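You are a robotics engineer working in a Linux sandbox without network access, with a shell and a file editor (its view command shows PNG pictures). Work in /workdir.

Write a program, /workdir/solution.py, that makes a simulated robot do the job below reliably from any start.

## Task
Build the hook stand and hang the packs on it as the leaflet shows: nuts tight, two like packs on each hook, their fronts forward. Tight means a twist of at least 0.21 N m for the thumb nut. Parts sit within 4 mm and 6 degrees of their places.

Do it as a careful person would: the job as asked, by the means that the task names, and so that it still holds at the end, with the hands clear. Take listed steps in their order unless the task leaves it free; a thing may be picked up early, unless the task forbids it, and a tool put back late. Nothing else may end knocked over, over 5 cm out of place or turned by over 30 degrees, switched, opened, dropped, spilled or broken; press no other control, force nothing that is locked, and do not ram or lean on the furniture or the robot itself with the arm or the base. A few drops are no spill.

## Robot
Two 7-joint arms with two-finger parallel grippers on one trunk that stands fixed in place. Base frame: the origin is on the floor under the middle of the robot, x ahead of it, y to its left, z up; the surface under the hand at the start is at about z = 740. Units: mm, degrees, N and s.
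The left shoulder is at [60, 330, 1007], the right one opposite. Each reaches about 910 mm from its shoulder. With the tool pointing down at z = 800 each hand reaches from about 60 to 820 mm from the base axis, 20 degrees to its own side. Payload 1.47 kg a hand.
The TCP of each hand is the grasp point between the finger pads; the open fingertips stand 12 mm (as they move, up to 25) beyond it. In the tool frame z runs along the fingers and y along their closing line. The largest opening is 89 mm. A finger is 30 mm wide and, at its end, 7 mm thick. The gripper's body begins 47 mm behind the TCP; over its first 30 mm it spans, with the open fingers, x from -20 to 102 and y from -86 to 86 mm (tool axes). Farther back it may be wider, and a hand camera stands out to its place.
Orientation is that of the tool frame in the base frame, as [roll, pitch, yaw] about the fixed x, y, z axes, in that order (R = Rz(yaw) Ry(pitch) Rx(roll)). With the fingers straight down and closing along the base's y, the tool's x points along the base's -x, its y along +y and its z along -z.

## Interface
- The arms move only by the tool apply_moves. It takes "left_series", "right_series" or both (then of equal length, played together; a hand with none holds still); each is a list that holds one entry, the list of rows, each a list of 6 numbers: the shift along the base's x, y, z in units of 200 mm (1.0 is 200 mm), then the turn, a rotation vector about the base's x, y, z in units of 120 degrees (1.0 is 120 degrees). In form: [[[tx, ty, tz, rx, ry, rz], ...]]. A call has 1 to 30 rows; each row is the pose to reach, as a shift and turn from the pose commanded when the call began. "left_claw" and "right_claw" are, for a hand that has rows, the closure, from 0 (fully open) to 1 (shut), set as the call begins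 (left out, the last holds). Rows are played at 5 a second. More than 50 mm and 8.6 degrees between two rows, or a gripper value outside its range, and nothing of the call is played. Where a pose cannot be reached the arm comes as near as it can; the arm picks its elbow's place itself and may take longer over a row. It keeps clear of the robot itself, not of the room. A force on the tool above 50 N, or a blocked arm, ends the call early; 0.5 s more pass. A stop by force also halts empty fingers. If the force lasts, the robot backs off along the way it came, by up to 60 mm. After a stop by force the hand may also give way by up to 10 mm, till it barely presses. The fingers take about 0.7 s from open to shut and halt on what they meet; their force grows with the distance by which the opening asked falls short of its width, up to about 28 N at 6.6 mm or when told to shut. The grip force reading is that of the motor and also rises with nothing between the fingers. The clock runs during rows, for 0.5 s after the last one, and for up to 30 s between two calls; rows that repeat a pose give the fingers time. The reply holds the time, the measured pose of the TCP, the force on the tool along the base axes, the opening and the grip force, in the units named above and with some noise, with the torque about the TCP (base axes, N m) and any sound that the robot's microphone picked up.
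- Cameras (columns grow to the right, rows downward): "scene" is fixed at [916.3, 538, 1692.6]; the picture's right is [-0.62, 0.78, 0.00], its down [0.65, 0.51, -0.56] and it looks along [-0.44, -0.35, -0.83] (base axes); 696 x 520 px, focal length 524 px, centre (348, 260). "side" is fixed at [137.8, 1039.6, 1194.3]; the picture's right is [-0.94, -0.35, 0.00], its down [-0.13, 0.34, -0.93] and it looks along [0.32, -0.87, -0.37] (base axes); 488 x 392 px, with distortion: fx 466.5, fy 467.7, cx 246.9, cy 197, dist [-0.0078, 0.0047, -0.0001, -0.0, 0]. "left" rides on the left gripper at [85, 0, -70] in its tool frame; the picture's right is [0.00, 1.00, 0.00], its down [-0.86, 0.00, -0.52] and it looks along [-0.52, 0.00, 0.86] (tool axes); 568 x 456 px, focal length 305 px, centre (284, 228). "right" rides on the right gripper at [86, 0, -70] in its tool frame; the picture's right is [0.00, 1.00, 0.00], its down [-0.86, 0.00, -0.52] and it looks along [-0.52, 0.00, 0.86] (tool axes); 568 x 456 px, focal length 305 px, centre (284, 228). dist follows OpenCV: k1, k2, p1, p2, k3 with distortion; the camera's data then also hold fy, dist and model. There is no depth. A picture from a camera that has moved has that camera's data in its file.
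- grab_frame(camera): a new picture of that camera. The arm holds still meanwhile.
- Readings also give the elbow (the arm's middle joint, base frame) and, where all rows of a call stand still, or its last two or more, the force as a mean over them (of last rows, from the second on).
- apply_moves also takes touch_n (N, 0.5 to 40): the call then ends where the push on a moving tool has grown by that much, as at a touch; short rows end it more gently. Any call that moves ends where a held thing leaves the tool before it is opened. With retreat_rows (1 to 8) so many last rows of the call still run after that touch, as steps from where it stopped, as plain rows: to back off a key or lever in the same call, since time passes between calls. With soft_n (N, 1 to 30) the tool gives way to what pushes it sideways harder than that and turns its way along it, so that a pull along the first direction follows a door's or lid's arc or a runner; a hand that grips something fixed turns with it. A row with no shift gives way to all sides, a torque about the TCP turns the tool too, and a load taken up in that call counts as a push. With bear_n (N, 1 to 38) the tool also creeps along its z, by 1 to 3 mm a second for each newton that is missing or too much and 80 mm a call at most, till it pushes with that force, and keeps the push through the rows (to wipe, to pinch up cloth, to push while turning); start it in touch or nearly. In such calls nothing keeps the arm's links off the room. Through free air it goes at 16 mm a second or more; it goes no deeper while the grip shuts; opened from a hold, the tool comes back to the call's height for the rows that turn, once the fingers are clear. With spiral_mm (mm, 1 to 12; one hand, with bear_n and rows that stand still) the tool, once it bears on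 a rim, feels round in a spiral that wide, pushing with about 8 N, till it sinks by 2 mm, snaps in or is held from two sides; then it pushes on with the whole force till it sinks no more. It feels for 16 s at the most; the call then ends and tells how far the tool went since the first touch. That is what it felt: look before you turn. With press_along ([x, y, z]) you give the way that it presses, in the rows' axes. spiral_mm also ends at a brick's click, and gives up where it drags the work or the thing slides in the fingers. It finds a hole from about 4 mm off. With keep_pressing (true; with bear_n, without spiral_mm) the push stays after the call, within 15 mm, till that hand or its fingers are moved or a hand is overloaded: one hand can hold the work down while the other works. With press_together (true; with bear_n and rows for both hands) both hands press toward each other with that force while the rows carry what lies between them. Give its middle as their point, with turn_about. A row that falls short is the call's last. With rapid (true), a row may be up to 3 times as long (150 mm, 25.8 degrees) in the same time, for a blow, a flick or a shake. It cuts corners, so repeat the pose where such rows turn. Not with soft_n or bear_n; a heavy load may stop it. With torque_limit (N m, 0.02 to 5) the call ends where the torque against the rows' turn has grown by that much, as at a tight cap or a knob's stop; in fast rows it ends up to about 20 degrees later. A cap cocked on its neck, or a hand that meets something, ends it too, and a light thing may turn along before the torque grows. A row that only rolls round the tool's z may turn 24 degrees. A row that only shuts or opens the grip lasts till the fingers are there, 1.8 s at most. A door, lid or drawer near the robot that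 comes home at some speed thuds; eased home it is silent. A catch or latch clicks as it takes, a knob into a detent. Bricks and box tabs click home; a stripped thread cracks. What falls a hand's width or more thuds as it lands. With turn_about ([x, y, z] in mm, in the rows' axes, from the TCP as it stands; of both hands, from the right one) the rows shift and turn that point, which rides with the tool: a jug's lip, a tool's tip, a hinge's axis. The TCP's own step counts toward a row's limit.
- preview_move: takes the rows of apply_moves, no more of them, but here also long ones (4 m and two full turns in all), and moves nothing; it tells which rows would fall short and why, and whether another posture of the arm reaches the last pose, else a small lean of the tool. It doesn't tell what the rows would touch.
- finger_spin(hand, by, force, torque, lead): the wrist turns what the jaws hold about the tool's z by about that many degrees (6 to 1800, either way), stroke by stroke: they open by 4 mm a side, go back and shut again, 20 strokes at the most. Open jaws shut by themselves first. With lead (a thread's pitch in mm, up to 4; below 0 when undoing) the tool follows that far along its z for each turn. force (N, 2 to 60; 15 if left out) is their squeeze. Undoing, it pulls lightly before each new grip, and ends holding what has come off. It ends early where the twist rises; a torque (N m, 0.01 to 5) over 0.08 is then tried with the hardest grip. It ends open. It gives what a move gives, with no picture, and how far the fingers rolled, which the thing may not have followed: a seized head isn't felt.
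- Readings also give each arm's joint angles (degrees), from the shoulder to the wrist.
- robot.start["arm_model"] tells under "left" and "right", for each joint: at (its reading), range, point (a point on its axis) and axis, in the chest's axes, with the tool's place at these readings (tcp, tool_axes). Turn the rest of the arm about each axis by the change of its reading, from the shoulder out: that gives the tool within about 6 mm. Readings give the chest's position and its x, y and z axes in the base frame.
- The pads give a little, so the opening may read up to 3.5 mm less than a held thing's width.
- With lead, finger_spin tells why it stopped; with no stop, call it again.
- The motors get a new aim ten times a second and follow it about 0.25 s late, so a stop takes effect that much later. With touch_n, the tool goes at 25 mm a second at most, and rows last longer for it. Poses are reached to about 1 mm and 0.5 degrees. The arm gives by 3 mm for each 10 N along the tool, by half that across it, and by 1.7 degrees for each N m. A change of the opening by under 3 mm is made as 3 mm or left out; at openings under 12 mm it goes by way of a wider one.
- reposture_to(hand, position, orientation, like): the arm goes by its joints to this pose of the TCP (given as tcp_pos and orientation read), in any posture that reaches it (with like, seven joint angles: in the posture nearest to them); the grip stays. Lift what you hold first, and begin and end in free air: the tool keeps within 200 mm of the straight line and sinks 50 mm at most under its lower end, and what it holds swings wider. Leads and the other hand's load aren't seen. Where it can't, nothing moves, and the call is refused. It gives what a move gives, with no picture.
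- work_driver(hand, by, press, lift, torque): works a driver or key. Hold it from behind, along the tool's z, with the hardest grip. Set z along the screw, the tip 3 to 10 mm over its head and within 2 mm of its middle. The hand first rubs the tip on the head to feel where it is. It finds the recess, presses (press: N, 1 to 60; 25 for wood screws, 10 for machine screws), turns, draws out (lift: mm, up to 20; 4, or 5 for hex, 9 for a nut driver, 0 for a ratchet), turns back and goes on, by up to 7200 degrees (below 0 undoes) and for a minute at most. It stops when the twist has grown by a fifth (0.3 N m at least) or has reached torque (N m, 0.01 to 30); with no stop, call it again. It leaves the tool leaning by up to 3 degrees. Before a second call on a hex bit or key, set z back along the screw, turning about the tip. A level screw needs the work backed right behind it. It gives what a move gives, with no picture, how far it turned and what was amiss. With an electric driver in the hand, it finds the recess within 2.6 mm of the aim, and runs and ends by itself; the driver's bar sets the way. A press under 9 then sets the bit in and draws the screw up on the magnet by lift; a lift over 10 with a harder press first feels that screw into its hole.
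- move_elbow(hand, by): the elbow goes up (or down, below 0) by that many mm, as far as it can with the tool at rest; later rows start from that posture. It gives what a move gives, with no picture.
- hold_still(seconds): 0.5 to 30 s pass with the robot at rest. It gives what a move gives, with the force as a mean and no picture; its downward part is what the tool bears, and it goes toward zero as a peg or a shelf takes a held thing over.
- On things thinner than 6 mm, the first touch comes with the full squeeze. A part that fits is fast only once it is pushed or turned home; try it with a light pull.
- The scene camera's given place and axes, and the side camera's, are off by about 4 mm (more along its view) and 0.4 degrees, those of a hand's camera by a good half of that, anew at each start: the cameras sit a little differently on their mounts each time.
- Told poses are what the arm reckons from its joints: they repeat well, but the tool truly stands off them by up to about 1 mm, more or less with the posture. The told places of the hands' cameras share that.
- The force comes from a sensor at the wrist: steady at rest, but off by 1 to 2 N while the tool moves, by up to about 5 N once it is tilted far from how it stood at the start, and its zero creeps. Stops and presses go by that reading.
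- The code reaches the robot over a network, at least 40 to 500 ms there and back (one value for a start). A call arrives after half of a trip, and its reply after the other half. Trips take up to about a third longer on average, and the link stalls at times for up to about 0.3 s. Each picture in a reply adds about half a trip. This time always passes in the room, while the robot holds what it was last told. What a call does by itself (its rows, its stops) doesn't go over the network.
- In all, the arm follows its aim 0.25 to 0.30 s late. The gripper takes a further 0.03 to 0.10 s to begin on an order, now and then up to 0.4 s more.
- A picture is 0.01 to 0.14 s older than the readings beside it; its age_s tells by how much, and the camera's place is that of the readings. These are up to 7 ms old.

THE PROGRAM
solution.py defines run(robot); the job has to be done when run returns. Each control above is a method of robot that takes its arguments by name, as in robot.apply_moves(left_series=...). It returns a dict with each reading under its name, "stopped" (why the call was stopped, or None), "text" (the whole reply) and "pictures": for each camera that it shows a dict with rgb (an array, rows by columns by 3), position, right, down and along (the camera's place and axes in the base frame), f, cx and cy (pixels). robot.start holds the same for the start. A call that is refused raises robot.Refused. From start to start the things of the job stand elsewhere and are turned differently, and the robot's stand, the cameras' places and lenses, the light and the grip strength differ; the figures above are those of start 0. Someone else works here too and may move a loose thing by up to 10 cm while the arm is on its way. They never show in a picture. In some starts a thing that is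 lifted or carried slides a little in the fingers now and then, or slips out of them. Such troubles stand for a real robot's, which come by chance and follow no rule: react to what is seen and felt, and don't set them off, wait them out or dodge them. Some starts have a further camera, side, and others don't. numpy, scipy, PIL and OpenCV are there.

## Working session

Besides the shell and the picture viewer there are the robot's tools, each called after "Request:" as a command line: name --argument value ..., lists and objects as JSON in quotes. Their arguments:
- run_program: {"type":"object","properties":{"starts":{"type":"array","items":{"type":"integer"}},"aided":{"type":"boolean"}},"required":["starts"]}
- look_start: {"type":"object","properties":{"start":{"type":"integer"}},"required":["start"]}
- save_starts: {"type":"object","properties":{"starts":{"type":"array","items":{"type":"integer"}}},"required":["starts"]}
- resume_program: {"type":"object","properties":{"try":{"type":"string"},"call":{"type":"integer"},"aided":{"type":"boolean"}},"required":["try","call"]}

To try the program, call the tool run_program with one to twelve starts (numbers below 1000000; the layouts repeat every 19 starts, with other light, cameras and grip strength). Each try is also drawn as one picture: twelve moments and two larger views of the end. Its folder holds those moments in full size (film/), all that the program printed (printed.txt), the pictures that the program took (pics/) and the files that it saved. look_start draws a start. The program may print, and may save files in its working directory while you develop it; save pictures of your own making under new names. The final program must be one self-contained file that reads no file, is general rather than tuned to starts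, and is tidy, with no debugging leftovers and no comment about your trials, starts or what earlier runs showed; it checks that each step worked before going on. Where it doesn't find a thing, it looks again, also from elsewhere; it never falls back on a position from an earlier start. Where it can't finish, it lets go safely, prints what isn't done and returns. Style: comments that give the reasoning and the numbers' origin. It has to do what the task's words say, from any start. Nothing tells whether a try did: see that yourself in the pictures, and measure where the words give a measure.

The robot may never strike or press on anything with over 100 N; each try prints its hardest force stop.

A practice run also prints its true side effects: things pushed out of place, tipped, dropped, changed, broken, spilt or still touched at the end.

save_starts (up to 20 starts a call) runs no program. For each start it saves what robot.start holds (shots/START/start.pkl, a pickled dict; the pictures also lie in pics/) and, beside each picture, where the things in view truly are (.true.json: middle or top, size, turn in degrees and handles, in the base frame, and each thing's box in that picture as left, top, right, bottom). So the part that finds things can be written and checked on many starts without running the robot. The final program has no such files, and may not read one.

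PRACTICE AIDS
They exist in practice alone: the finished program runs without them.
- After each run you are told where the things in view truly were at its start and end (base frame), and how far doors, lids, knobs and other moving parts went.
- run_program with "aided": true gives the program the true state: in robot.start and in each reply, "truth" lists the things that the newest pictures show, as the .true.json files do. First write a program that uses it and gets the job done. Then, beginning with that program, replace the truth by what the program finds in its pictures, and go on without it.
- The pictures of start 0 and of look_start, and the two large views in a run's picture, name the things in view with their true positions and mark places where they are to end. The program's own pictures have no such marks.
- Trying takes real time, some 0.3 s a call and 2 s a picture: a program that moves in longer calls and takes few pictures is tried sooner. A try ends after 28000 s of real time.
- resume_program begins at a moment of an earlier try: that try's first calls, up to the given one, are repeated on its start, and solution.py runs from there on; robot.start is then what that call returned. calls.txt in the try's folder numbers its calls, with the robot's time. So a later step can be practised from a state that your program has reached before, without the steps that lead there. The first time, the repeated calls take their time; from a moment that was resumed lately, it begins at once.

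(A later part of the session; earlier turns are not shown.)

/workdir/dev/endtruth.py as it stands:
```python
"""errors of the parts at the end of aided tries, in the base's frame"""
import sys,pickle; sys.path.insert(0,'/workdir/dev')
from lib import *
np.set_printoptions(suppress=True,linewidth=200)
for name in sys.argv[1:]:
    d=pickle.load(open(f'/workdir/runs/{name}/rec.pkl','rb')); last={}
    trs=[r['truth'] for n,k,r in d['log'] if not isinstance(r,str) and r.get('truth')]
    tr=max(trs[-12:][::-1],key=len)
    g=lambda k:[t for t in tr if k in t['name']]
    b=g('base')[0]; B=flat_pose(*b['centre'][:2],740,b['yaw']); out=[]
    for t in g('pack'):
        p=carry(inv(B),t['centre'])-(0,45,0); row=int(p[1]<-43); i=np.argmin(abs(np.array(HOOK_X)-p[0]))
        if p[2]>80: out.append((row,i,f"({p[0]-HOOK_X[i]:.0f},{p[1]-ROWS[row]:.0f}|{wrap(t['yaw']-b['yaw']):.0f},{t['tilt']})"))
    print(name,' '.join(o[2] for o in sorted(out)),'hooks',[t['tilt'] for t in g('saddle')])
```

Request:
run_program --starts '[321,381,382,389,390,391,392,393,394,395,396,397]' --aided true

```text
start 321: the program ran to its end; ended at 1561 s after 702 calls; force stops 0; side effects: none; picture: runs/030_start321/film.png
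truly, at the start (base frame, mm): hook stand base middle [507.0, -70.0, 759.0], turned 1.0 degrees; square post middle [555.0, 400.0, 827.0], turned -90.0 degrees; square post middle [555.0, 330.0, 827.0], turned -90.0 degrees; crossbar middle [296.0, 47.0, 752.0], turned 102.0 degrees; saddle hook middle [608.0, 504.0, 756.0], turned 143.0 degrees; hair tie pack middle [493.0, -194.0, 789.0], turned -127.0 degrees; hair tie pack middle [458.0, -321.0, 789.0], turned -29.0 degrees; saddle hook middle [433.0, 432.0, 764.0], turned 90.0 degrees; hair clip pack middle [330.0, -222.0, 789.0], turned 95.0 degrees; hair clip pack middle [578.0, -181.0, 789.0], turned -9.0 degrees; saddle hook middle [412.0, 182.0, 756.0], turned -118.0 degrees; shower cap pack middle [264.0, -211.0, 789.0], turned -164.0 degrees; shower cap pack middle [542.0, -453.0, 789.0], turned -65.0 degrees; saddle hook middle [323.0, 310.0, 764.0], turned 12.0 degrees; hair net pack middle [673.0, -368.0, 789.0], turned 72.0 degrees; hair net pack middle [298.0, -304.0, 789.0], turned 69.0 degrees
truly, at the end (base frame, mm): hook stand base middle [507.0, -70.0, 759.0], turned 1.0 degrees; square post middle [652.0, -23.0, 826.0], turned -92.0 degrees; square post middle [360.0, -27.0, 826.0], turned 178.0 degrees; crossbar middle [507.0, -25.0, 887.0], turned -179.0 degrees; saddle hook middle [474.0, -61.0, 890.0], turned 1.0 degrees; hair tie pack middle [408.0, -47.0, 842.0], turned 1.0 degrees; hair tie pack middle [409.0, -89.0, 841.0], turned 1.0 degrees; saddle hook middle [607.0, -59.0, 890.0], turned 1.0 degrees; hair clip pack middle [474.0, -46.0, 842.0], turned 1.0 degrees; hair clip pack middle [475.0, -87.0, 841.0], turned 1.0 degrees; saddle hook middle [408.0, -63.0, 890.0],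 turned 1.0 degrees; shower cap pack middle [541.0, -46.0, 842.0], turned 1.0 degrees; shower cap pack middle [541.0, -86.0, 841.0], turned 1.0 degrees; saddle hook middle [541.0, -60.0, 890.0], turned 1.0 degrees; hair net pack middle [607.0, -45.0, 842.0], turned 1.0 degrees; hair net pack middle [607.0, -84.0, 841.0], turned 0.0 degrees
end cpu 186

start 381: the program ran to its end; ended at 1733 s after 816 calls; force stops 0; side effects: none; picture: runs/030_start381/film.png
truly, at the start (base frame, mm): hook stand base middle [566.0, -35.0, 759.0], turned -92.0 degrees; square post middle [605.0, 350.0, 827.0], turned -90.0 degrees; square post middle [605.0, 280.0, 827.0], turned -90.0 degrees; crossbar middle [330.0, -95.0, 752.0], turned -94.0 degrees; saddle hook middle [671.0, 157.0, 756.0], turned 171.0 degrees; hair tie pack middle [570.0, -260.0, 789.0], turned 33.0 degrees; hair tie pack middle [387.0, -356.0, 789.0], turned 85.0 degrees; saddle hook middle [548.0, 444.0, 756.0], turned -178.0 degrees; hair clip pack middle [688.0, -146.0, 789.0], turned -99.0 degrees; hair clip pack middle [483.0, -244.0, 789.0], turned -42.0 degrees; saddle hook middle [730.0, 328.0, 756.0], turned 101.0 degrees; shower cap pack middle [627.0, -356.0, 789.0], turned -102.0 degrees; shower cap pack middle [431.0, -156.0, 789.0], turned 2.0 degrees; saddle hook middle [409.0, 260.0, 764.0], turned -145.0 degrees; hair net pack middle [676.0, -248.0, 789.0], turned 171.0 degrees; hair net pack middle [379.0, -494.0, 789.0], turned 29.0 degrees
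truly, at the end (base frame, mm): hook stand base middle [566.0, -35.0, 759.0], turned -92.0 degrees; square post middle [615.0, 110.0, 826.0], turned 176.0 degrees; square post middle [606.0, -182.0, 826.0], turned -95.0 degrees; crossbar middle [611.0, -37.0, 887.0], turned -92.0 degrees; saddle hook middle [572.0, -135.0, 890.0], turned -92.0 degrees; hair tie pack middle [552.0, 64.0, 841.0], turned -91.0 degrees; hair tie pack middle [592.0, 62.0, 842.0], turned -91.0 degrees; saddle hook middle [576.0, -4.0, 890.0], turned -92.0 degrees; hair clip pack middle [551.0, -4.0, 841.0], turned -92.0 degrees; hair clip pack middle [590.0, -5.0, 842.0], turned -92.0 degrees; saddle hook middle [578.0, 63.0, 890.0], turned -92.0 degrees; shower cap pack middle [589.0, -69.0, 842.0], turned -92.0 degrees; shower cap pack middle [548.0, -68.0, 841.0], turned -92.0 degrees; saddle hook middle [574.0, -69.0, 890.0], turned -92.0 degrees; hair net pack middle [547.0, -134.0, 841.0], turned -92.0 degrees; hair net pack middle [586.0, -135.0, 842.0], turned -92.0 degrees
The stand is built and all packs hang on it.
end cpu 285

start 382: the program ran to its end; ended at 1431 s after 691 calls; force stops 0; side effects: none; picture: runs/030_start382/film.png
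truly, at the start (base frame, mm): hook stand base middle [529.0, -79.0, 759.0], turned -87.0 degrees; square post middle [605.0, 300.0, 827.0], turned -90.0 degrees; square post middle [605.0, 230.0, 827.0], turned -90.0 degrees; crossbar middle [390.0, -137.0, 752.0], turned -88.0 degrees; saddle hook middle [484.0, 178.0, 764.0], turned -130.0 degrees; hair tie pack middle [586.0, -351.0, 789.0], turned -68.0 degrees; hair tie pack middle [442.0, -426.0, 789.0], turned 3.0 degrees; saddle hook middle [331.0, -13.0, 756.0], turned 176.0 degrees; hair clip pack middle [441.0, -542.0, 789.0], turned 25.0 degrees; hair clip pack middle [652.0, -282.0, 789.0], turned 104.0 degrees; saddle hook middle [701.0, 213.0, 756.0], turned 82.0 degrees; shower cap pack middle [596.0, -442.0, 789.0], turned -58.0 degrees; shower cap pack middle [688.0, -457.0, 789.0], turned -10.0 degrees; saddle hook middle [585.0, 413.0, 756.0], turned -140.0 degrees; hair net pack middle [474.0, -360.0, 789.0], turned -167.0 degrees; hair net pack middle [529.0, -433.0, 789.0], turned -94.0 degrees
truly, at the end (base frame, mm): hook stand base middle [529.0, -79.0, 759.0], turned -87.0 degrees; square post middle [565.0, 69.0, 826.0], turned -89.0 degrees; square post middle [582.0, -222.0, 826.0], turned -179.0 degrees; crossbar middle [573.0, -77.0, 887.0], turned -87.0 degrees; saddle hook middle [535.0, -45.0, 890.0], turned -87.0 degrees; hair tie pack middle [546.0, 22.0, 842.0], turned -87.0 degrees; hair tie pack middle [506.0, 19.0, 841.0], turned -86.0 degrees; saddle hook middle [531.0, 21.0, 890.0], turned -87.0 degrees; hair clip pack middle [550.0, -45.0, 842.0], turned -88.0 degrees; hair clip pack middle [510.0, -47.0, 841.0], turned -87.0 degrees; saddle hook middle [542.0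, -178.0, 890.0], turned -87.0 degrees; shower cap pack middle [554.0, -111.0, 842.0], turned -87.0 degrees; shower cap pack middle [512.0, -114.0, 841.0], turned -87.0 degrees; saddle hook middle [538.0, -112.0, 890.0], turned -87.0 degrees; hair net pack middle [517.0, -179.0, 841.0], turned -87.0 degrees; hair net pack middle [557.0, -177.0, 842.0], turned -87.0 degrees
The stand is built and all packs hang on it.
end cpu 197

start 389: the program ran to its end; ended at 1594 s after 702 calls; force stops 0; side effects: none; picture: runs/030_start389/film.png
truly, at the start (base frame, mm): hook stand base middle [585.0, -105.0, 759.0], turned 65.0 degrees; square post middle [655.0, 300.0, 827.0], turned -90.0 degrees; square post middle [655.0, 230.0, 827.0], turned -90.0 degrees; crossbar middle [410.0, -82.0, 752.0], turned -90.0 degrees; saddle hook middle [516.0, 330.0, 764.0], turned 95.0 degrees; hair tie pack middle [589.0, -373.0, 789.0], turned 118.0 degrees; hair tie pack middle [488.0, -426.0, 789.0], turned 176.0 degrees; saddle hook middle [391.0, 271.0, 764.0], turned -34.0 degrees; hair clip pack middle [522.0, -592.0, 789.0], turned -92.0 degrees; hair clip pack middle [524.0, -485.0, 789.0], turned -32.0 degrees; saddle hook middle [743.0, 200.0, 756.0], turned -15.0 degrees; shower cap pack middle [490.0, -361.0, 789.0], turned -107.0 degrees; shower cap pack middle [360.0, -490.0, 789.0], turned 124.0 degrees; saddle hook middle [463.0, 112.0, 758.0], turned -104.0 degrees; hair net pack middle [739.0, -539.0, 789.0], turned 103.0 degrees; hair net pack middle [794.0, -364.0, 789.0], turned 89.0 degrees
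truly, at the end (base frame, mm): hook stand base middle [585.0, -105.0, 759.0], turned 65.0 degrees; square post middle [483.0, -219.0, 826.0], turned -117.0 degrees; square post middle [605.0, 46.0, 826.0], turned -117.0 degrees; crossbar middle [544.0, -85.0, 887.0], turned -114.0 degrees; saddle hook middle [618.0, -11.0, 890.0], turned 66.0 degrees; hair tie pack middle [523.0, -184.0, 842.0], turned 66.0 degrees; hair tie pack middle [559.0, -200.0, 841.0], turned 66.0 degrees; saddle hook middle [564.0, -130.0, 890.0], turned 66.0 degrees; hair clip pack middle [587.0, -141.0, 841.0], turned 65.0 degrees; hair clip pack middle [551.0, -124.0, 842.0], turned 66.0 degrees; saddle hook middle [591.0, -70.0, 890.0], turned 66.0 degrees; shower cap pack middle [614.0, -80.0, 841.0], turned 66.0 degrees; shower cap pack middle [578.0, -64.0, 842.0], turned 65.0 degrees; saddle hook middle [537.0, -190.0, 890.0], turned 66.0 degrees; hair net pack middle [604.0, -5.0, 842.0], turned 66.0 degrees; hair net pack middle [641.0, -22.0, 841.0], turned 65.0 degrees
The stand is built and all packs hang on it.
end cpu 190

start 390: the program ran to its end; ended at 1179 s after 499 calls; force stops 0; side effects: none; picture: runs/030_start390/film.png
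truly, at the start (base frame, mm): hook stand base middle [515.0, -90.0, 759.0], turned -90.0 degrees; square post middle [605.0, 300.0, 827.0], turned -90.0 degrees; square post middle [605.0, 230.0, 827.0], turned -90.0 degrees; crossbar middle [364.0, -75.0, 752.0], turned 104.0 degrees; saddle hook middle [493.0, 405.0, 756.0], turned -105.0 degrees; hair tie pack middle [589.0, -469.0, 789.0], turned 81.0 degrees; hair tie pack middle [383.0, -426.0, 789.0], turned -41.0 degrees; saddle hook middle [438.0, 213.0, 764.0], turned 27.0 degrees; hair clip pack middle [619.0, -368.0, 789.0], turned -62.0 degrees; hair clip pack middle [628.0, -263.0, 789.0], turned -36.0 degrees; saddle hook middle [705.0, 216.0, 756.0], turned -180.0 degrees; shower cap pack middle [523.0, -564.0, 789.0], turned 18.0 degrees; shower cap pack middle [413.0, -518.0, 789.0], turned -100.0 degrees; saddle hook middle [647.0, -91.0, 756.0], turned 89.0 degrees; hair net pack middle [412.0, -626.0, 789.0], turned -21.0 degrees; hair net pack middle [662.0, -481.0, 789.0], turned -14.0 degrees
truly, at the end (base frame, mm): hook stand base middle [515.0, -90.0, 759.0], turned -90.0 degrees; square post middle [560.0, 56.0, 826.0], turned -93.0 degrees; square post middle [560.0, -236.0, 826.0], turned 177.0 degrees; crossbar middle [560.0, -90.0, 887.0], turned 90.0 degrees; saddle hook middle [524.0, -123.0, 892.0], turned -90.0 degrees; hair tie pack middle [589.0, -469.0, 789.0], turned 81.0 degrees; hair tie pack middle [383.0, -426.0, 789.0], turned -41.0 degrees; saddle hook middle [524.0, 9.0, 892.0], turned -90.0 degrees; hair clip pack middle [619.0, -368.0, 789.0], turned -62.0 degrees; hair clip pack middle [628.0, -263.0, 789.0], turned -36.0 degrees; saddle hook middle [524.0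, -57.0, 892.0], turned -90.0 degrees; shower cap pack middle [523.0, -564.0, 789.0], turned 18.0 degrees; shower cap pack middle [413.0, -518.0, 789.0], turned -100.0 degrees; saddle hook middle [648.0, 13.0, 756.0], turned 107.0 degrees; hair net pack middle [412.0, -626.0, 789.0], turned -21.0 degrees; hair net pack middle [662.0, -481.0, 789.0], turned -14.0 degrees
Stopped: the hook 4 cannot be put in place.
end cpu 171

start 391: the program ran to its end; ended at 1497 s after 725 calls; force stops 0; side effects: none; picture: runs/030_start391/film.png
truly, at the start (base frame, mm): hook stand base middle [465.0, -40.0, 759.0], turned -90.0 degrees; square post middle [555.0, 350.0, 827.0], turned -90.0 degrees; square post middle [555.0, 280.0, 827.0], turned -90.0 degrees; crossbar middle [277.0, -85.0, 752.0], turned 83.0 degrees; saddle hook middle [330.0, 141.0, 756.0], turned 94.0 degrees; hair tie pack middle [377.0, -411.0, 789.0], turned -21.0 degrees; hair tie pack middle [339.0, -513.0, 789.0], turned -137.0 degrees; saddle hook middle [354.0, 19.0, 756.0], turned 158.0 degrees; hair clip pack middle [358.0, -205.0, 789.0], turned -103.0 degrees; hair clip pack middle [530.0, -253.0, 789.0], turned 141.0 degrees; saddle hook middle [477.0, 255.0, 764.0], turned -115.0 degrees; shower cap pack middle [484.0, -341.0, 789.0], turned 82.0 degrees; shower cap pack middle [312.0, -306.0, 789.0], turned 177.0 degrees; saddle hook middle [586.0, 91.0, 756.0], turned 166.0 degrees; hair net pack middle [438.0, -464.0, 789.0], turned 176.0 degrees; hair net pack middle [610.0, -230.0, 789.0], turned -47.0 degrees
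truly, at the end (base frame, mm): hook stand base middle [465.0, -40.0, 759.0], turned -90.0 degrees; square post middle [510.0, 106.0, 826.0], turned -92.0 degrees; square post middle [510.0, -186.0, 826.0], turned 177.0 degrees; crossbar middle [510.0, -39.0, 887.0], turned 90.0 degrees; saddle hook middle [474.0, -6.0, 890.0], turned -90.0 degrees; hair tie pack middle [448.0, 61.0, 841.0], turned -90.0 degrees; hair tie pack middle [489.0, 61.0, 842.0], turned -90.0 degrees; saddle hook middle [474.0, 61.0, 890.0], turned -90.0 degrees; hair clip pack middle [489.0, -6.0, 842.0], turned -90.0 degrees; hair clip pack middle [449.0, -6.0, 841.0], turned -90.0 degrees; saddle hook middle [474.0, -72.0, 890.0], turned -90.0 degrees; shower cap pack middle [489.0, -72.0, 842.0], turned -90.0 degrees; shower cap pack middle [448.0, -71.0, 841.0], turned -90.0 degrees; saddle hook middle [474.0, -138.0, 890.0], turned -90.0 degrees; hair net pack middle [448.0, -138.0, 841.0], turned -89.0 degrees; hair net pack middle [489.0, -138.0, 842.0], turned -89.0 degrees
The stand is built and all packs hang on it.
end cpu 193

start 392: the program ran to its end; ended at 2934 s after 1418 calls; force stops 0; side effects: none; picture: runs/030_start392/film.png
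truly, at the start (base frame, mm): hook stand base middle [696.0, -66.0, 759.0], turned 110.0 degrees; square post middle [705.0, 300.0, 827.0], turned -90.0 degrees; square post middle [705.0, 230.0, 827.0], turned -90.0 degrees; crossbar middle [419.0, 35.0, 752.0], turned -95.0 degrees; saddle hook middle [780.0, 264.0, 756.0], turned 18.0 degrees; hair tie pack middle [482.0, -273.0, 789.0], turned -148.0 degrees; hair tie pack middle [609.0, -472.0, 789.0], turned -28.0 degrees; saddle hook middle [605.0, 228.0, 764.0], turned -147.0 degrees; hair clip pack middle [452.0, -374.0, 789.0], turned -107.0 degrees; hair clip pack middle [663.0, -287.0, 789.0], turned -177.0 degrees; saddle hook middle [492.0, 274.0, 764.0], turned -178.0 degrees; shower cap pack middle [715.0, -606.0, 789.0], turned 104.0 degrees; shower cap pack middle [489.0, -222.0, 789.0], turned 0.0 degrees; saddle hook middle [514.0, -119.0, 756.0], turned -140.0 degrees; hair net pack middle [766.0, -431.0, 789.0], turned -87.0 degrees; hair net pack middle [447.0, -612.0, 789.0], turned 57.0 degrees
truly, at the end (base frame, mm): hook stand base middle [696.0, -66.0, 759.0], turned 110.0 degrees; square post middle [703.0, -219.0, 826.0], turned -163.0 degrees; square post middle [604.0, 57.0, 826.0], turned -163.0 degrees; crossbar middle [654.0, -81.0, 887.0], turned -70.0 degrees; saddle hook middle [655.0, 23.0, 890.0], turned 110.0 degrees; hair tie pack middle [838.0, -116.0, 776.0], turned 104.0 degrees; hair tie pack middle [708.0, -167.0, 842.0], turned 110.0 degrees; saddle hook middle [677.0, -38.0, 890.0], turned 110.0 degrees; hair clip pack middle [452.0, -374.0, 789.0], turned -107.0 degrees; hair clip pack middle [685.0, -105.0, 842.0], turned 110.0 degrees; saddle hook middle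 [699.0, -100.0, 890.0], turned 110.0 degrees; shower cap pack middle [715.0, -606.0, 789.0], turned 104.0 degrees; shower cap pack middle [663.0, -44.0, 842.0], turned 110.0 degrees; saddle hook middle [721.0, -162.0, 890.0], turned 110.0 degrees; hair net pack middle [766.0, -431.0, 789.0], turned -87.0 degrees; hair net pack middle [641.0, 18.0, 842.0], turned 109.0 degrees
Stopped: the front pink pack cannot be put in place.
end cpu 642

start 393: the program ran to its end; ended at 1759 s after 803 calls; force stops 0; side effects: none; picture: runs/030_start393/film.png
truly, at the start (base frame, mm): hook stand base middle [600.0, -59.0, 759.0], turned -91.0 degrees; square post middle [655.0, 400.0, 827.0], turned -90.0 degrees; square post middle [655.0, 330.0, 827.0], turned -90.0 degrees; crossbar middle [441.0, 31.0, 752.0], turned -94.0 degrees; saddle hook middle [422.0, 483.0, 750.0], turned 91.0 degrees; hair tie pack middle [479.0, -414.0, 789.0], turned -5.0 degrees; hair tie pack middle [544.0, -481.0, 789.0], turned -69.0 degrees; saddle hook middle [643.0, 190.0, 756.0], turned -105.0 degrees; hair clip pack middle [613.0, -291.0, 789.0], turned 85.0 degrees; hair clip pack middle [709.0, 62.0, 789.0], turned 97.0 degrees; saddle hook middle [677.0, 272.0, 764.0], turned 86.0 degrees; shower cap pack middle [383.0, -300.0, 789.0], turned -122.0 degrees; shower cap pack middle [396.0, -233.0, 789.0], turned 172.0 degrees; saddle hook middle [571.0, 315.0, 764.0], turned 18.0 degrees; hair net pack middle [497.0, -106.0, 789.0], turned -95.0 degrees; hair net pack middle [434.0, -173.0, 789.0], turned 173.0 degrees
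truly, at the end (base frame, mm): hook stand base middle [600.0, -59.0, 759.0], turned -91.0 degrees; square post middle [643.0, -206.0, 826.0], turned -93.0 degrees; square post middle [646.0, 86.0, 826.0], turned -91.0 degrees; crossbar middle [644.0, -60.0, 887.0], turned -91.0 degrees; saddle hook middle [607.0, -159.0, 890.0], turned -91.0 degrees; hair tie pack middle [583.0, 39.0, 841.0], turned -90.0 degrees; hair tie pack middle [624.0, 39.0, 842.0], turned -90.0 degrees; saddle hook middle [608.0, -27.0, 890.0], turned -91.0 degrees; hair clip pack middle [623.0, -27.0, 842.0], turned -90.0 degrees; hair clip pack middle [582.0, -26.0, 841.0], turned -91.0 degrees; saddle hook middle [608.0, -93.0, 890.0], turned -91.0 degrees; shower cap pack middle [583.0, -93.0, 841.0], turned -91.0 degrees; shower cap pack middle [624.0, -94.0, 842.0], turned -91.0 degrees; saddle hook middle [609.0, 39.0, 890.0], turned -91.0 degrees; hair net pack middle [582.0, -158.0, 841.0], turned -91.0 degrees; hair net pack middle [622.0, -159.0, 842.0], turned -92.0 degrees
The stand is built and all packs hang on it.
end cpu 325

start 394: the program ran to its end; ended at 1733 s after 825 calls; force stops 0; side effects: none; picture: runs/030_start394/film.png
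truly, at the start (base frame, mm): hook stand base middle [441.0, -22.0, 759.0], turned -90.0 degrees; square post middle [555.0, 350.0, 827.0], turned -90.0 degrees; square post middle [555.0, 280.0, 827.0], turned -90.0 degrees; crossbar middle [304.0, -202.0, 752.0], turned -75.0 degrees; saddle hook middle [263.0, 194.0, 750.0], turned -130.0 degrees; hair tie pack middle [337.0, -532.0, 789.0], turned -51.0 degrees; hair tie pack middle [675.0, -411.0, 789.0], turned -106.0 degrees; saddle hook middle [466.0, 324.0, 764.0], turned -142.0 degrees; hair clip pack middle [429.0, -328.0, 789.0], turned 5.0 degrees; hair clip pack middle [502.0, -225.0, 789.0], turned -150.0 degrees; saddle hook middle [383.0, 431.0, 756.0], turned -133.0 degrees; shower cap pack middle [645.0, -314.0, 789.0], turned 115.0 degrees; shower cap pack middle [504.0, -357.0, 789.0], turned 31.0 degrees; saddle hook middle [604.0, 400.0, 756.0], turned -97.0 degrees; hair net pack middle [467.0, -565.0, 789.0], turned -65.0 degrees; hair net pack middle [295.0, -454.0, 789.0], turned -171.0 degrees
truly, at the end (base frame, mm): hook stand base middle [441.0, -22.0, 759.0], turned -90.0 degrees; square post middle [487.0, 124.0, 826.0], turned -93.0 degrees; square post middle [486.0, -169.0, 826.0], turned 177.0 degrees; crossbar middle [486.0, -22.0, 887.0], turned -90.0 degrees; saddle hook middle [450.0, -56.0, 890.0], turned -90.0 degrees; hair tie pack middle [425.0, 76.0, 841.0], turned -90.0 degrees; hair tie pack middle [465.0, 76.0, 842.0], turned -90.0 degrees; saddle hook middle [450.0, 76.0, 890.0], turned -90.0 degrees; hair clip pack middle [464.0, 10.0, 842.0], turned -90.0 degrees; hair clip pack middle [424.0, 11.0, 841.0], turned -89.0 degrees; saddle hook middle [450.0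, -121.0, 890.0], turned -90.0 degrees; shower cap pack middle [424.0, -56.0, 841.0], turned -90.0 degrees; shower cap pack middle [466.0, -56.0, 842.0], turned -90.0 degrees; saddle hook middle [450.0, 10.0, 890.0], turned -90.0 degrees; hair net pack middle [465.0, -122.0, 842.0], turned -90.0 degrees; hair net pack middle [424.0, -121.0, 841.0], turned -90.0 degrees
The stand is built and all packs hang on it.
end cpu 262

start 395: the program ran to its end; ended at 1420 s after 658 calls; force stops 0; side effects: none; picture: runs/030_start395/film.png
truly, at the start (base frame, mm): hook stand base middle [444.0, -77.0, 759.0], turned -90.0 degrees; square post middle [555.0, 300.0, 827.0], turned -90.0 degrees; square post middle [555.0, 230.0, 827.0], turned -90.0 degrees; crossbar middle [313.0, -74.0, 752.0], turned 89.0 degrees; saddle hook middle [439.0, 141.0, 764.0], turned -120.0 degrees; hair tie pack middle [309.0, -361.0, 789.0], turned -100.0 degrees; hair tie pack middle [511.0, -348.0, 789.0], turned 144.0 degrees; saddle hook middle [639.0, 224.0, 756.0], turned 12.0 degrees; hair clip pack middle [583.0, -201.0, 789.0], turned 130.0 degrees; hair clip pack middle [432.0, -289.0, 789.0], turned -152.0 degrees; saddle hook middle [476.0, 298.0, 764.0], turned 93.0 degrees; shower cap pack middle [450.0, -505.0, 789.0], turned -151.0 degrees; shower cap pack middle [292.0, -277.0, 789.0], turned -45.0 degrees; saddle hook middle [617.0, 375.0, 756.0], turned 75.0 degrees; hair net pack middle [621.0, -377.0, 789.0], turned 144.0 degrees; hair net pack middle [300.0, -464.0, 789.0], turned -140.0 degrees
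truly, at the end (base frame, mm): hook stand base middle [444.0, -77.0, 759.0], turned -90.0 degrees; square post middle [489.0, 69.0, 826.0], turned -93.0 degrees; square post middle [488.0, -223.0, 826.0], turned 177.0 degrees; crossbar middle [489.0, -77.0, 887.0], turned 90.0 degrees; saddle hook middle [454.0, 24.0, 890.0], turned -90.0 degrees; hair tie pack middle [428.0, 24.0, 841.0], turned -90.0 degrees; hair tie pack middle [467.0, 24.0, 842.0], turned -90.0 degrees; saddle hook middle [453.0, -44.0, 890.0], turned -90.0 degrees; hair clip pack middle [467.0, -44.0, 842.0], turned -90.0 degrees; hair clip pack middle [429.0, -44.0, 841.0], turned -90.0 degrees; saddle hook middle [453.0, -176.0, 890.0], turned -90.0 degrees; shower cap pack middle [469.0, -111.0, 842.0], turned -91.0 degrees; shower cap pack middle [428.0, -110.0, 841.0], turned -90.0 degrees; saddle hook middle [453.0, -111.0, 890.0], turned -90.0 degrees; hair net pack middle [468.0, -176.0, 842.0], turned -90.0 degrees; hair net pack middle [427.0, -176.0, 841.0], turned -90.0 degrees
The stand is built and all packs hang on it.
end cpu 181

start 396: the program ran to its end; ended at 1491 s after 724 calls; force stops 0; side effects: none; picture: runs/030_start396/film.png
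truly, at the start (base frame, mm): hook stand base middle [561.0, -20.0, 759.0], turned -87.0 degrees; square post middle [605.0, 400.0, 827.0], turned -90.0 degrees; square post middle [605.0, 330.0, 827.0], turned -90.0 degrees; crossbar middle [384.0, -34.0, 752.0], turned 76.0 degrees; saddle hook middle [521.0, 234.0, 764.0], turned -62.0 degrees; hair tie pack middle [369.0, -336.0, 789.0], turned 101.0 degrees; hair tie pack middle [626.0, -248.0, 789.0], turned 15.0 degrees; saddle hook middle [634.0, 467.0, 756.0], turned 55.0 degrees; hair clip pack middle [530.0, -340.0, 789.0], turned -43.0 degrees; hair clip pack middle [506.0, -254.0, 789.0], turned -176.0 degrees; saddle hook middle [481.0, 311.0, 764.0], turned 87.0 degrees; shower cap pack middle [607.0, -313.0, 789.0], turned 42.0 degrees; shower cap pack middle [510.0, -494.0, 789.0], turned -20.0 degrees; saddle hook middle [521.0, 434.0, 764.0], turned -156.0 degrees; hair net pack middle [643.0, -385.0, 789.0], turned 126.0 degrees; hair net pack middle [423.0, -426.0, 789.0], turned 114.0 degrees
truly, at the end (base frame, mm): hook stand base middle [561.0, -20.0, 759.0], turned -87.0 degrees; square post middle [614.0, -164.0, 826.0], turned -89.0 degrees; square post middle [598.0, 128.0, 826.0], turned -89.0 degrees; crossbar middle [606.0, -17.0, 887.0], turned 93.0 degrees; saddle hook middle [568.0, 13.0, 890.0], turned -87.0 degrees; hair tie pack middle [580.0, 80.0, 842.0], turned -87.0 degrees; hair tie pack middle [538.0, 78.0, 841.0], turned -87.0 degrees; saddle hook middle [564.0, 79.0, 890.0], turned -87.0 degrees; hair clip pack middle [584.0, 14.0, 842.0], turned -87.0 degrees; hair clip pack middle [543.0, 12.0, 841.0], turned -87.0 degrees; saddle hook middle [576.0, -119.0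, 890.0], turned -87.0 degrees; shower cap pack middle [547.0, -54.0, 841.0], turned -86.0 degrees; shower cap pack middle [587.0, -51.0, 842.0], turned -87.0 degrees; saddle hook middle [572.0, -52.0, 890.0], turned -87.0 degrees; hair net pack middle [592.0, -118.0, 842.0], turned -88.0 degrees; hair net pack middle [550.0, -120.0, 841.0], turned -87.0 degrees
The stand is built and all packs hang on it.
end cpu 206

start 397: the program ran to its end; ended at 1428 s after 726 calls; force stops 0; side effects: none; picture: runs/030_start397/film.png
truly, at the start (base frame, mm): hook stand base middle [507.0, -70.0, 759.0], turned 1.0 degrees; square post middle [555.0, 400.0, 827.0], turned -90.0 degrees; square post middle [555.0, 330.0, 827.0], turned -90.0 degrees; crossbar middle [296.0, 47.0, 752.0], turned 102.0 degrees; saddle hook middle [608.0, 503.0, 756.0], turned 143.0 degrees; hair tie pack middle [493.0, -194.0, 789.0], turned -127.0 degrees; hair tie pack middle [458.0, -321.0, 789.0], turned -29.0 degrees; saddle hook middle [433.0, 432.0, 764.0], turned 90.0 degrees; hair clip pack middle [329.0, -223.0, 789.0], turned 95.0 degrees; hair clip pack middle [578.0, -181.0, 789.0], turned -9.0 degrees; saddle hook middle [412.0, 182.0, 756.0], turned -118.0 degrees; shower cap pack middle [264.0, -211.0, 789.0], turned -164.0 degrees; shower cap pack middle [542.0, -453.0, 789.0], turned -65.0 degrees; saddle hook middle [323.0, 310.0, 764.0], turned 12.0 degrees; hair net pack middle [673.0, -369.0, 789.0], turned 72.0 degrees; hair net pack middle [298.0, -304.0, 789.0], turned 69.0 degrees
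truly, at the end (base frame, mm): hook stand base middle [507.0, -70.0, 759.0], turned 1.0 degrees; square post middle [361.0, -27.0, 826.0], turned -92.0 degrees; square post middle [652.0, -23.0, 826.0], turned -2.0 degrees; crossbar middle [506.0, -25.0, 887.0], turned -179.0 degrees; saddle hook middle [475.0, -62.0, 890.0], turned 1.0 degrees; hair tie pack middle [408.0, -48.0, 842.0], turned 1.0 degrees; hair tie pack middle [409.0, -88.0, 841.0], turned 1.0 degrees; saddle hook middle [606.0, -60.0, 890.0], turned 1.0 degrees; hair clip pack middle [475.0, -47.0, 842.0], turned 2.0 degrees; hair clip pack middle [476.0, -88.0, 841.0], turned 2.0 degrees; saddle hook middle [408.0, -63.0, 890.0], turned 1.0 degrees; shower cap pack middle [540.0, -46.0, 842.0], turned 1.0 degrees; shower cap pack middle [541.0, -87.0, 841.0], turned 1.0 degrees; saddle hook middle [540.0, -61.0, 890.0], turned 1.0 degrees; hair net pack middle [606.0, -45.0, 842.0], turned 0.0 degrees; hair net pack middle [606.0, -86.0, 841.0], turned 1.0 degrees
The stand is built and all packs hang on it.
end cpu 182
```

```bash
cd /workdir; tail -8 runs/030_start321/log.txt; echo; tail -42 runs/030_start390/log.txt | cut -c1-190; echo; sed -n '/back purple pack sits/,$p' runs/030_start392/log.txt | cut -c1-190
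```

```text
[1473s c651 p148] The front blue pack sits 0.5 mm and 0.5 degrees off its place.
[1481s c657 p150] right purple pack [ 298. -304.  740.] -> front purple pack cost 6.2 tilts 8 9 G [  0. -11.  83.] cpu 179
[1509s c670 p153]    in hand [-0.4 -0.  -0.8] [ 0.   3.3 -0.1] True
[1526s c681 p155] The front purple pack sits 0.7 mm and 0.6 degrees off its place.
[1554s c700 p161] The right post sits 0.7 mm and 1.7 degrees off its place.
[1554s c700 p161]    examine post: moved 1.4 mm 13 deg, up [0.01 0.01 1.  ]
[1560s c702 p161] Not done: right nut.
[1560s c702 p161] end cpu 186

[456s c184 p44]    stop: finger_spin the twist at the wrist rose to the torque asked for
[465s c193 p46] The left nut sits 1.6 mm and 0.5 degrees off its place.
[473s c199 p48] left nut [403. 405. 741.] -> spot cost 2.4 tilts 3 0 G [ 0.  0. 29.] cpu 92
[496s c210 p50]    stop: apply_moves stopped in row 13 (left hand): the force on the tool changed by as much as was asked; the 
[522s c228 p54] The right post sits 0.4 mm and 1.2 degrees off its place.
[530s c234 p56] right nut [361.  11. 741.] -> right nut cost 2.8 tilts 3 0 G [ 0.  0. 29.] cpu 96
[559s c246 p58]    stop: apply_moves stopped in row 10 (right hand): the force on the tool changed by as much as was asked; the
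[710s c251 p58]    stop: finger_spin the twist at the wrist rose to the torque asked for
[719s c260 p60] The right nut sits 1.3 mm and 0.9 degrees off its place.
[728s c266 p62] The crossbar sits 1.3 mm and 0.5 degrees off its place.
[737s c272 p64] right hook [422. 245. 748.] -> hook 1 cost 2.7 tilts 0 0 G [ 0.  0. 37.] cpu 105
[777s c295 p68] The hook 1 sits 0.2 mm and 0.6 degrees off its place.
[792s c303 p70] The crossbar sits 0.9 mm and 0.3 degrees off its place.
[802s c309 p72] left hook [705. 181. 740.] -> hook 2 cost 2.6 tilts 0 0 G [ 0.  0. 37.] cpu 113
[839s c331 p76] The hook 2 sits 0.5 mm and 0.8 degrees off its place.
[848s c337 p78] left hook [528. 395. 740.] -> hook 3 cost 3.4 tilts 0 0 G [ 0.  0. 37.] cpu 119
[888s c360 p82] The hook 3 sits 0.5 mm and 0.7 degrees off its place.
[908s c368 p84] right hook [612. -91. 741.] -> spot cost 9.6 tilts 14 15 G [ 0. -3. 38.] cpu 132
[917s c372 p85] Setback: the hook or a neighbour has moved.
[923s c379 p87] The hook is not where it was.
[923s c379 p87] Setback: the hook has to be sought.
[958s c400 p94] The crossbar sits 1.4 mm and 0.4 degrees off its place.
[958s c400 p94] right hook [611.   1. 740.] -> hook 4 cost 25.7 tilts 45 45 G [-16.   0.  37.] cpu 147
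[972s c405 p95]    stop: apply_moves stopped in row 27 (right hand): the arm was blocked (forearm on something outside); the co
[976s c407 p95] Setback: the fingers did not get hold of the hook.
[986s c414 p97] right hook [611.   1. 740.] -> hook 4 cost 40.3 tilts 45 45 G [-16.   0.  37.] cpu 150
[1003s c420 p98]    stop: apply_moves stopped in row 27 (right hand): the arm was blocked (forearm on something outside); the co
[1008s c422 p98] Setback: the fingers did not get hold of the hook.
[1017s c429 p100] right hook [611.   1. 740.] -> hook 4 cost 55.5 tilts 45 45 G [-16.   0.  37.] cpu 154
[1036s c435 p101]    stop: apply_moves stopped in row 28 (right hand): the arm was blocked (forearm on something outside); the co
[1041s c437 p101] Setback: the fingers did not get hold of the hook.
[1050s c444 p103] right hook [611.   1. 740.] -> hook 4 cost 70.7 tilts 45 45 G [-16.   0.  37.] cpu 158
[1073s c452 p104] Setback: the fingers did not get hold of the hook.
[1083s c459 p106] right hook [611.   1. 740.] -> hook 4 cost 85.8 tilts 45 45 G [-16.   0.  37.] cpu 161
[1105s c467 p107] Setback: the fingers did not get hold of the hook.
[1115s c474 p109] right hook [613.   2. 740.] -> hook 4 cost 98.3 tilts 45 45 G [-16.   0.  37.] cpu 165
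[1138s c482 p110] Setback: the fingers did not get hold of the hook.
[1149s c489 p112] right hook [613.   3. 740.] -> hook 4 cost 113.1 tilts 45 45 G [-16.   0.  37.] cpu 171
[1172s c496 p113] Setback: the fingers did not get hold of the hook.
[1172s c496 p113] Stopped: the hook 4 cannot be put in place.
[1179s c499 p113] Not done: hook 4, back pink pack, back yellow pack, back blue pack, back purple pack, front pink pack, front yellow pack, front blue pack, front purple pack.
[1179s c499 p113] end cpu 171

[1365s c526 p116] The back purple pack sits 1.0 mm and 0.4 degrees off its place.
[1373s c532 p118] right pink pack [ 482. -273.  739.] -> front pink pack cost 2.8 tilts 7 6 G [ 0. -3. 77.] cpu 263
[1401s c542 p119]    stop: apply_moves stopped in row 11 (right hand): the held thing left the tool; the commanded pose is now th
[1401s c542 p119] Setback: the pink pack slipped out of the fingers.
[1401s c542 p119] The pink pack is not where it was.
[1650s c684 p161] Setback: there was no part for the front pink pack.
[1650s c684 p161] The pink pack is not where it was.
[1852s c801 p198] Setback: there was no part for the front pink pack.
[1938s c852 p214] Setback: there was no part for the front pink pack.
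[1938s c852 p214] The pink pack is not where it was.
[2163s c989 p255] Setback: there was no part for the front pink pack.
[2163s c989 p255] The pink pack is not where it was.
[2373s c1119 p294] Setback: there was no part for the front pink pack.
[2373s c1119 p294] The pink pack is not where it was.
[2488s c1185 p315] The pink pack is not where it was.
[2545s c1202 p320] The pink pack is not where it was.
[2545s c1202 p320] Setback: the pink pack has to be sought.
[2588s c1219 p325] The pink pack is not where it was.
[2588s c1219 p325] Setback: the pink pack has to be sought.
[2695s c1285 p346] The pink pack is not where it was.
[2904s c1415 p387] Setback: there was no part for the front pink pack.
[2904s c1415 p387] Stopped: the front pink pack cannot be put in place.
[2934s c1418 p387] Not done: front pink pack, front yellow pack, front blue pack, front purple pack.
[2934s c1418 p387] end cpu 642
```

```bash
cd /workdir && for r in runs/030_*; do echo "== $r"; grep "Setback\|DRAG\|refused" $r/log.txt | cut -c1-130 | head -12; done; python3 dev/t_rel.py $(ls runs | grep ^030_ | grep -v '390\|392'); python3 dev/endtruth.py $(ls runs | grep ^030_ | grep -v '390\|392')
```

```text
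== runs/030_start321
== runs/030_start381
[147s c91 p25] Setback: the post slipped out of the fingers.
[620s c273 p66] Setback: the nut or a neighbour has moved.
[626s c280 p68] Setback: the nut has to be sought.
[650s c299 p74] Setback: the nut or a neighbour has moved.
[1136s c483 p113] Setback: the hook slipped out of the fingers.
== runs/030_start382
[482s c206 p49] Setback: the fingers did not get hold of the nut.
[489s c213 p51] Setback: the nut has to be sought.
== runs/030_start389
== runs/030_start390
[917s c372 p85] Setback: the hook or a neighbour has moved.
[923s c379 p87] Setback: the hook has to be sought.
[976s c407 p95] Setback: the fingers did not get hold of the hook.
[1008s c422 p98] Setback: the fingers did not get hold of the hook.
[1041s c437 p101] Setback: the fingers did not get hold of the hook.
[1073s c452 p104] Setback: the fingers did not get hold of the hook.
[1105s c467 p107] Setback: the fingers did not get hold of the hook.
[1138s c482 p110] Setback: the fingers did not get hold of the hook.
[1172s c496 p113] Setback: the fingers did not get hold of the hook.
== runs/030_start391
[1064s c485 p111] Setback: the blue pack slipped out of the fingers.
== runs/030_start392
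[1401s c542 p119] Setback: the pink pack slipped out of the fingers.
[1650s c684 p161] Setback: there was no part for the front pink pack.
[1852s c801 p198] Setback: there was no part for the front pink pack.
[1938s c852 p214] Setback: there was no part for the front pink pack.
[2163s c989 p255] Setback: there was no part for the front pink pack.
[2373s c1119 p294] Setback: there was no part for the front pink pack.
[2545s c1202 p320] Setback: the pink pack has to be sought.
[2588s c1219 p325] Setback: the pink pack has to be sought.
[2904s c1415 p387] Setback: there was no part for the front pink pack.
== runs/030_start393
[560s c247 p58] Setback: the fingers did not get hold of the nut.
[566s c254 p60] Setback: the nut has to be sought.
[1448s c651 p145] Setback: the fingers did not get hold of the yellow pack.
[1497s c666 p148] Setback: the fingers did not get hold of the yellow pack.
== runs/030_start394
[222s c144 p37] Setback: the bar slipped out of the fingers.
[537s c247 p61] Setback: the nut or a neighbour has moved.
[863s c362 p86] Setback: the hook slipped out of the fingers.
== runs/030_start395
== runs/030_start396
[886s c371 p83] Setback: the hook slipped out of the fingers.
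== runs/030_start397
[138s c91 p25] Setback: the post slipped out of the fingers.
[496s c228 p55] Setback: the nut or a neighbour has moved.
row 0 40 base frame | hook frame: mean [ 0.4   0.89  0.29  0.05 -0.61  0.4 ] sd [0.93 0.77 0.   0.32 0.72 0.08] worst 2.9 2.5
row 1 40 base frame | hook frame: mean [ 0.33  1.42 -2.09 -0.01 -0.08  0.21] sd [0.97 0.79 0.   0.49 0.62 0.15] worst 3.9 1.7
hook middle [  0.34 -36.27 150.     3.1 ] nominal [  0.   -35.15 150.85] bar [  0.11  44.88 147.  ] [0.61 0.46 0.  ]
030_start321 (0,2|0,1) (0,2|0,1) (1,1|0,1) (1,0|0,1) (1,1|0,1) (1,2|0,1) (1,2|0,1) (1,2|-1,0) hooks [3, 3, 3, 3]
030_start381 (1,-0|1,1) (2,0|0,1) (0,1|0,1) (0,1|0,1) (1,1|1,1) (3,2|0,1) (1,1|0,1) (1,3|0,1) hooks [3, 3, 3, 3]
030_start382 (-1,-1|0,1) (0,-0|-1,2) (0,0|0,1) (0,0|0,1) (-0,0|1,1) (0,1|0,1) (1,-1|0,1) (0,1|0,1) hooks [3, 3, 3, 3]
030_start389 (1,0|1,1) (1,-0|1,1) (1,1|0,1) (-0,2|1,1) (2,2|1,1) (1,1|0,1) (2,2|1,1) (-0,3|0,1) hooks [3, 3, 3, 3]
030_start391 (-2,1|0,1) (-1,1|0,1) (-1,1|0,1) (-1,1|1,1) (-2,1|0,1) (-1,2|0,1) (-2,1|0,1) (-1,1|1,1) hooks [3, 3, 3, 3]
030_start393 (1,-1|1,1) (1,-0|1,1) (2,2|0,1) (1,1|-1,1) (1,-1|1,1) (0,-0|0,1) (1,2|0,1) (0,2|0,1) hooks [4, 4, 4, 4]
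030_start394 (1,1|0,1) (1,0|0,1) (1,2|0,1) (1,1|0,1) (1,2|0,1) (-0,1|1,1) (1,1|0,1) (0,1|0,1) hooks [3, 3, 3, 3]
030_start395 (-2,0|0,1) (0,0|0,1) (1,2|-1,2) (0,1|0,1) (-2,2|0,1) (-0,3|0,1) (0,2|0,1) (-0,1|0,1) hooks [3, 3, 3, 3]
030_start396 (0,1|0,1) (0,2|0,1) (-1,2|0,1) (0,3|-1,1) (-0,0|0,1) (0,2|0,1) (0,2|1,1) (0,2|0,1) hooks [3, 3, 3, 3]
030_start397 (0,1|0,1) (1,1|1,1) (0,1|0,1) (0,0|-1,1) (1,2|0,1) (2,1|1,1) (1,1|0,1) (-0,0|0,1) hooks [3, 3, 3, 3]
```

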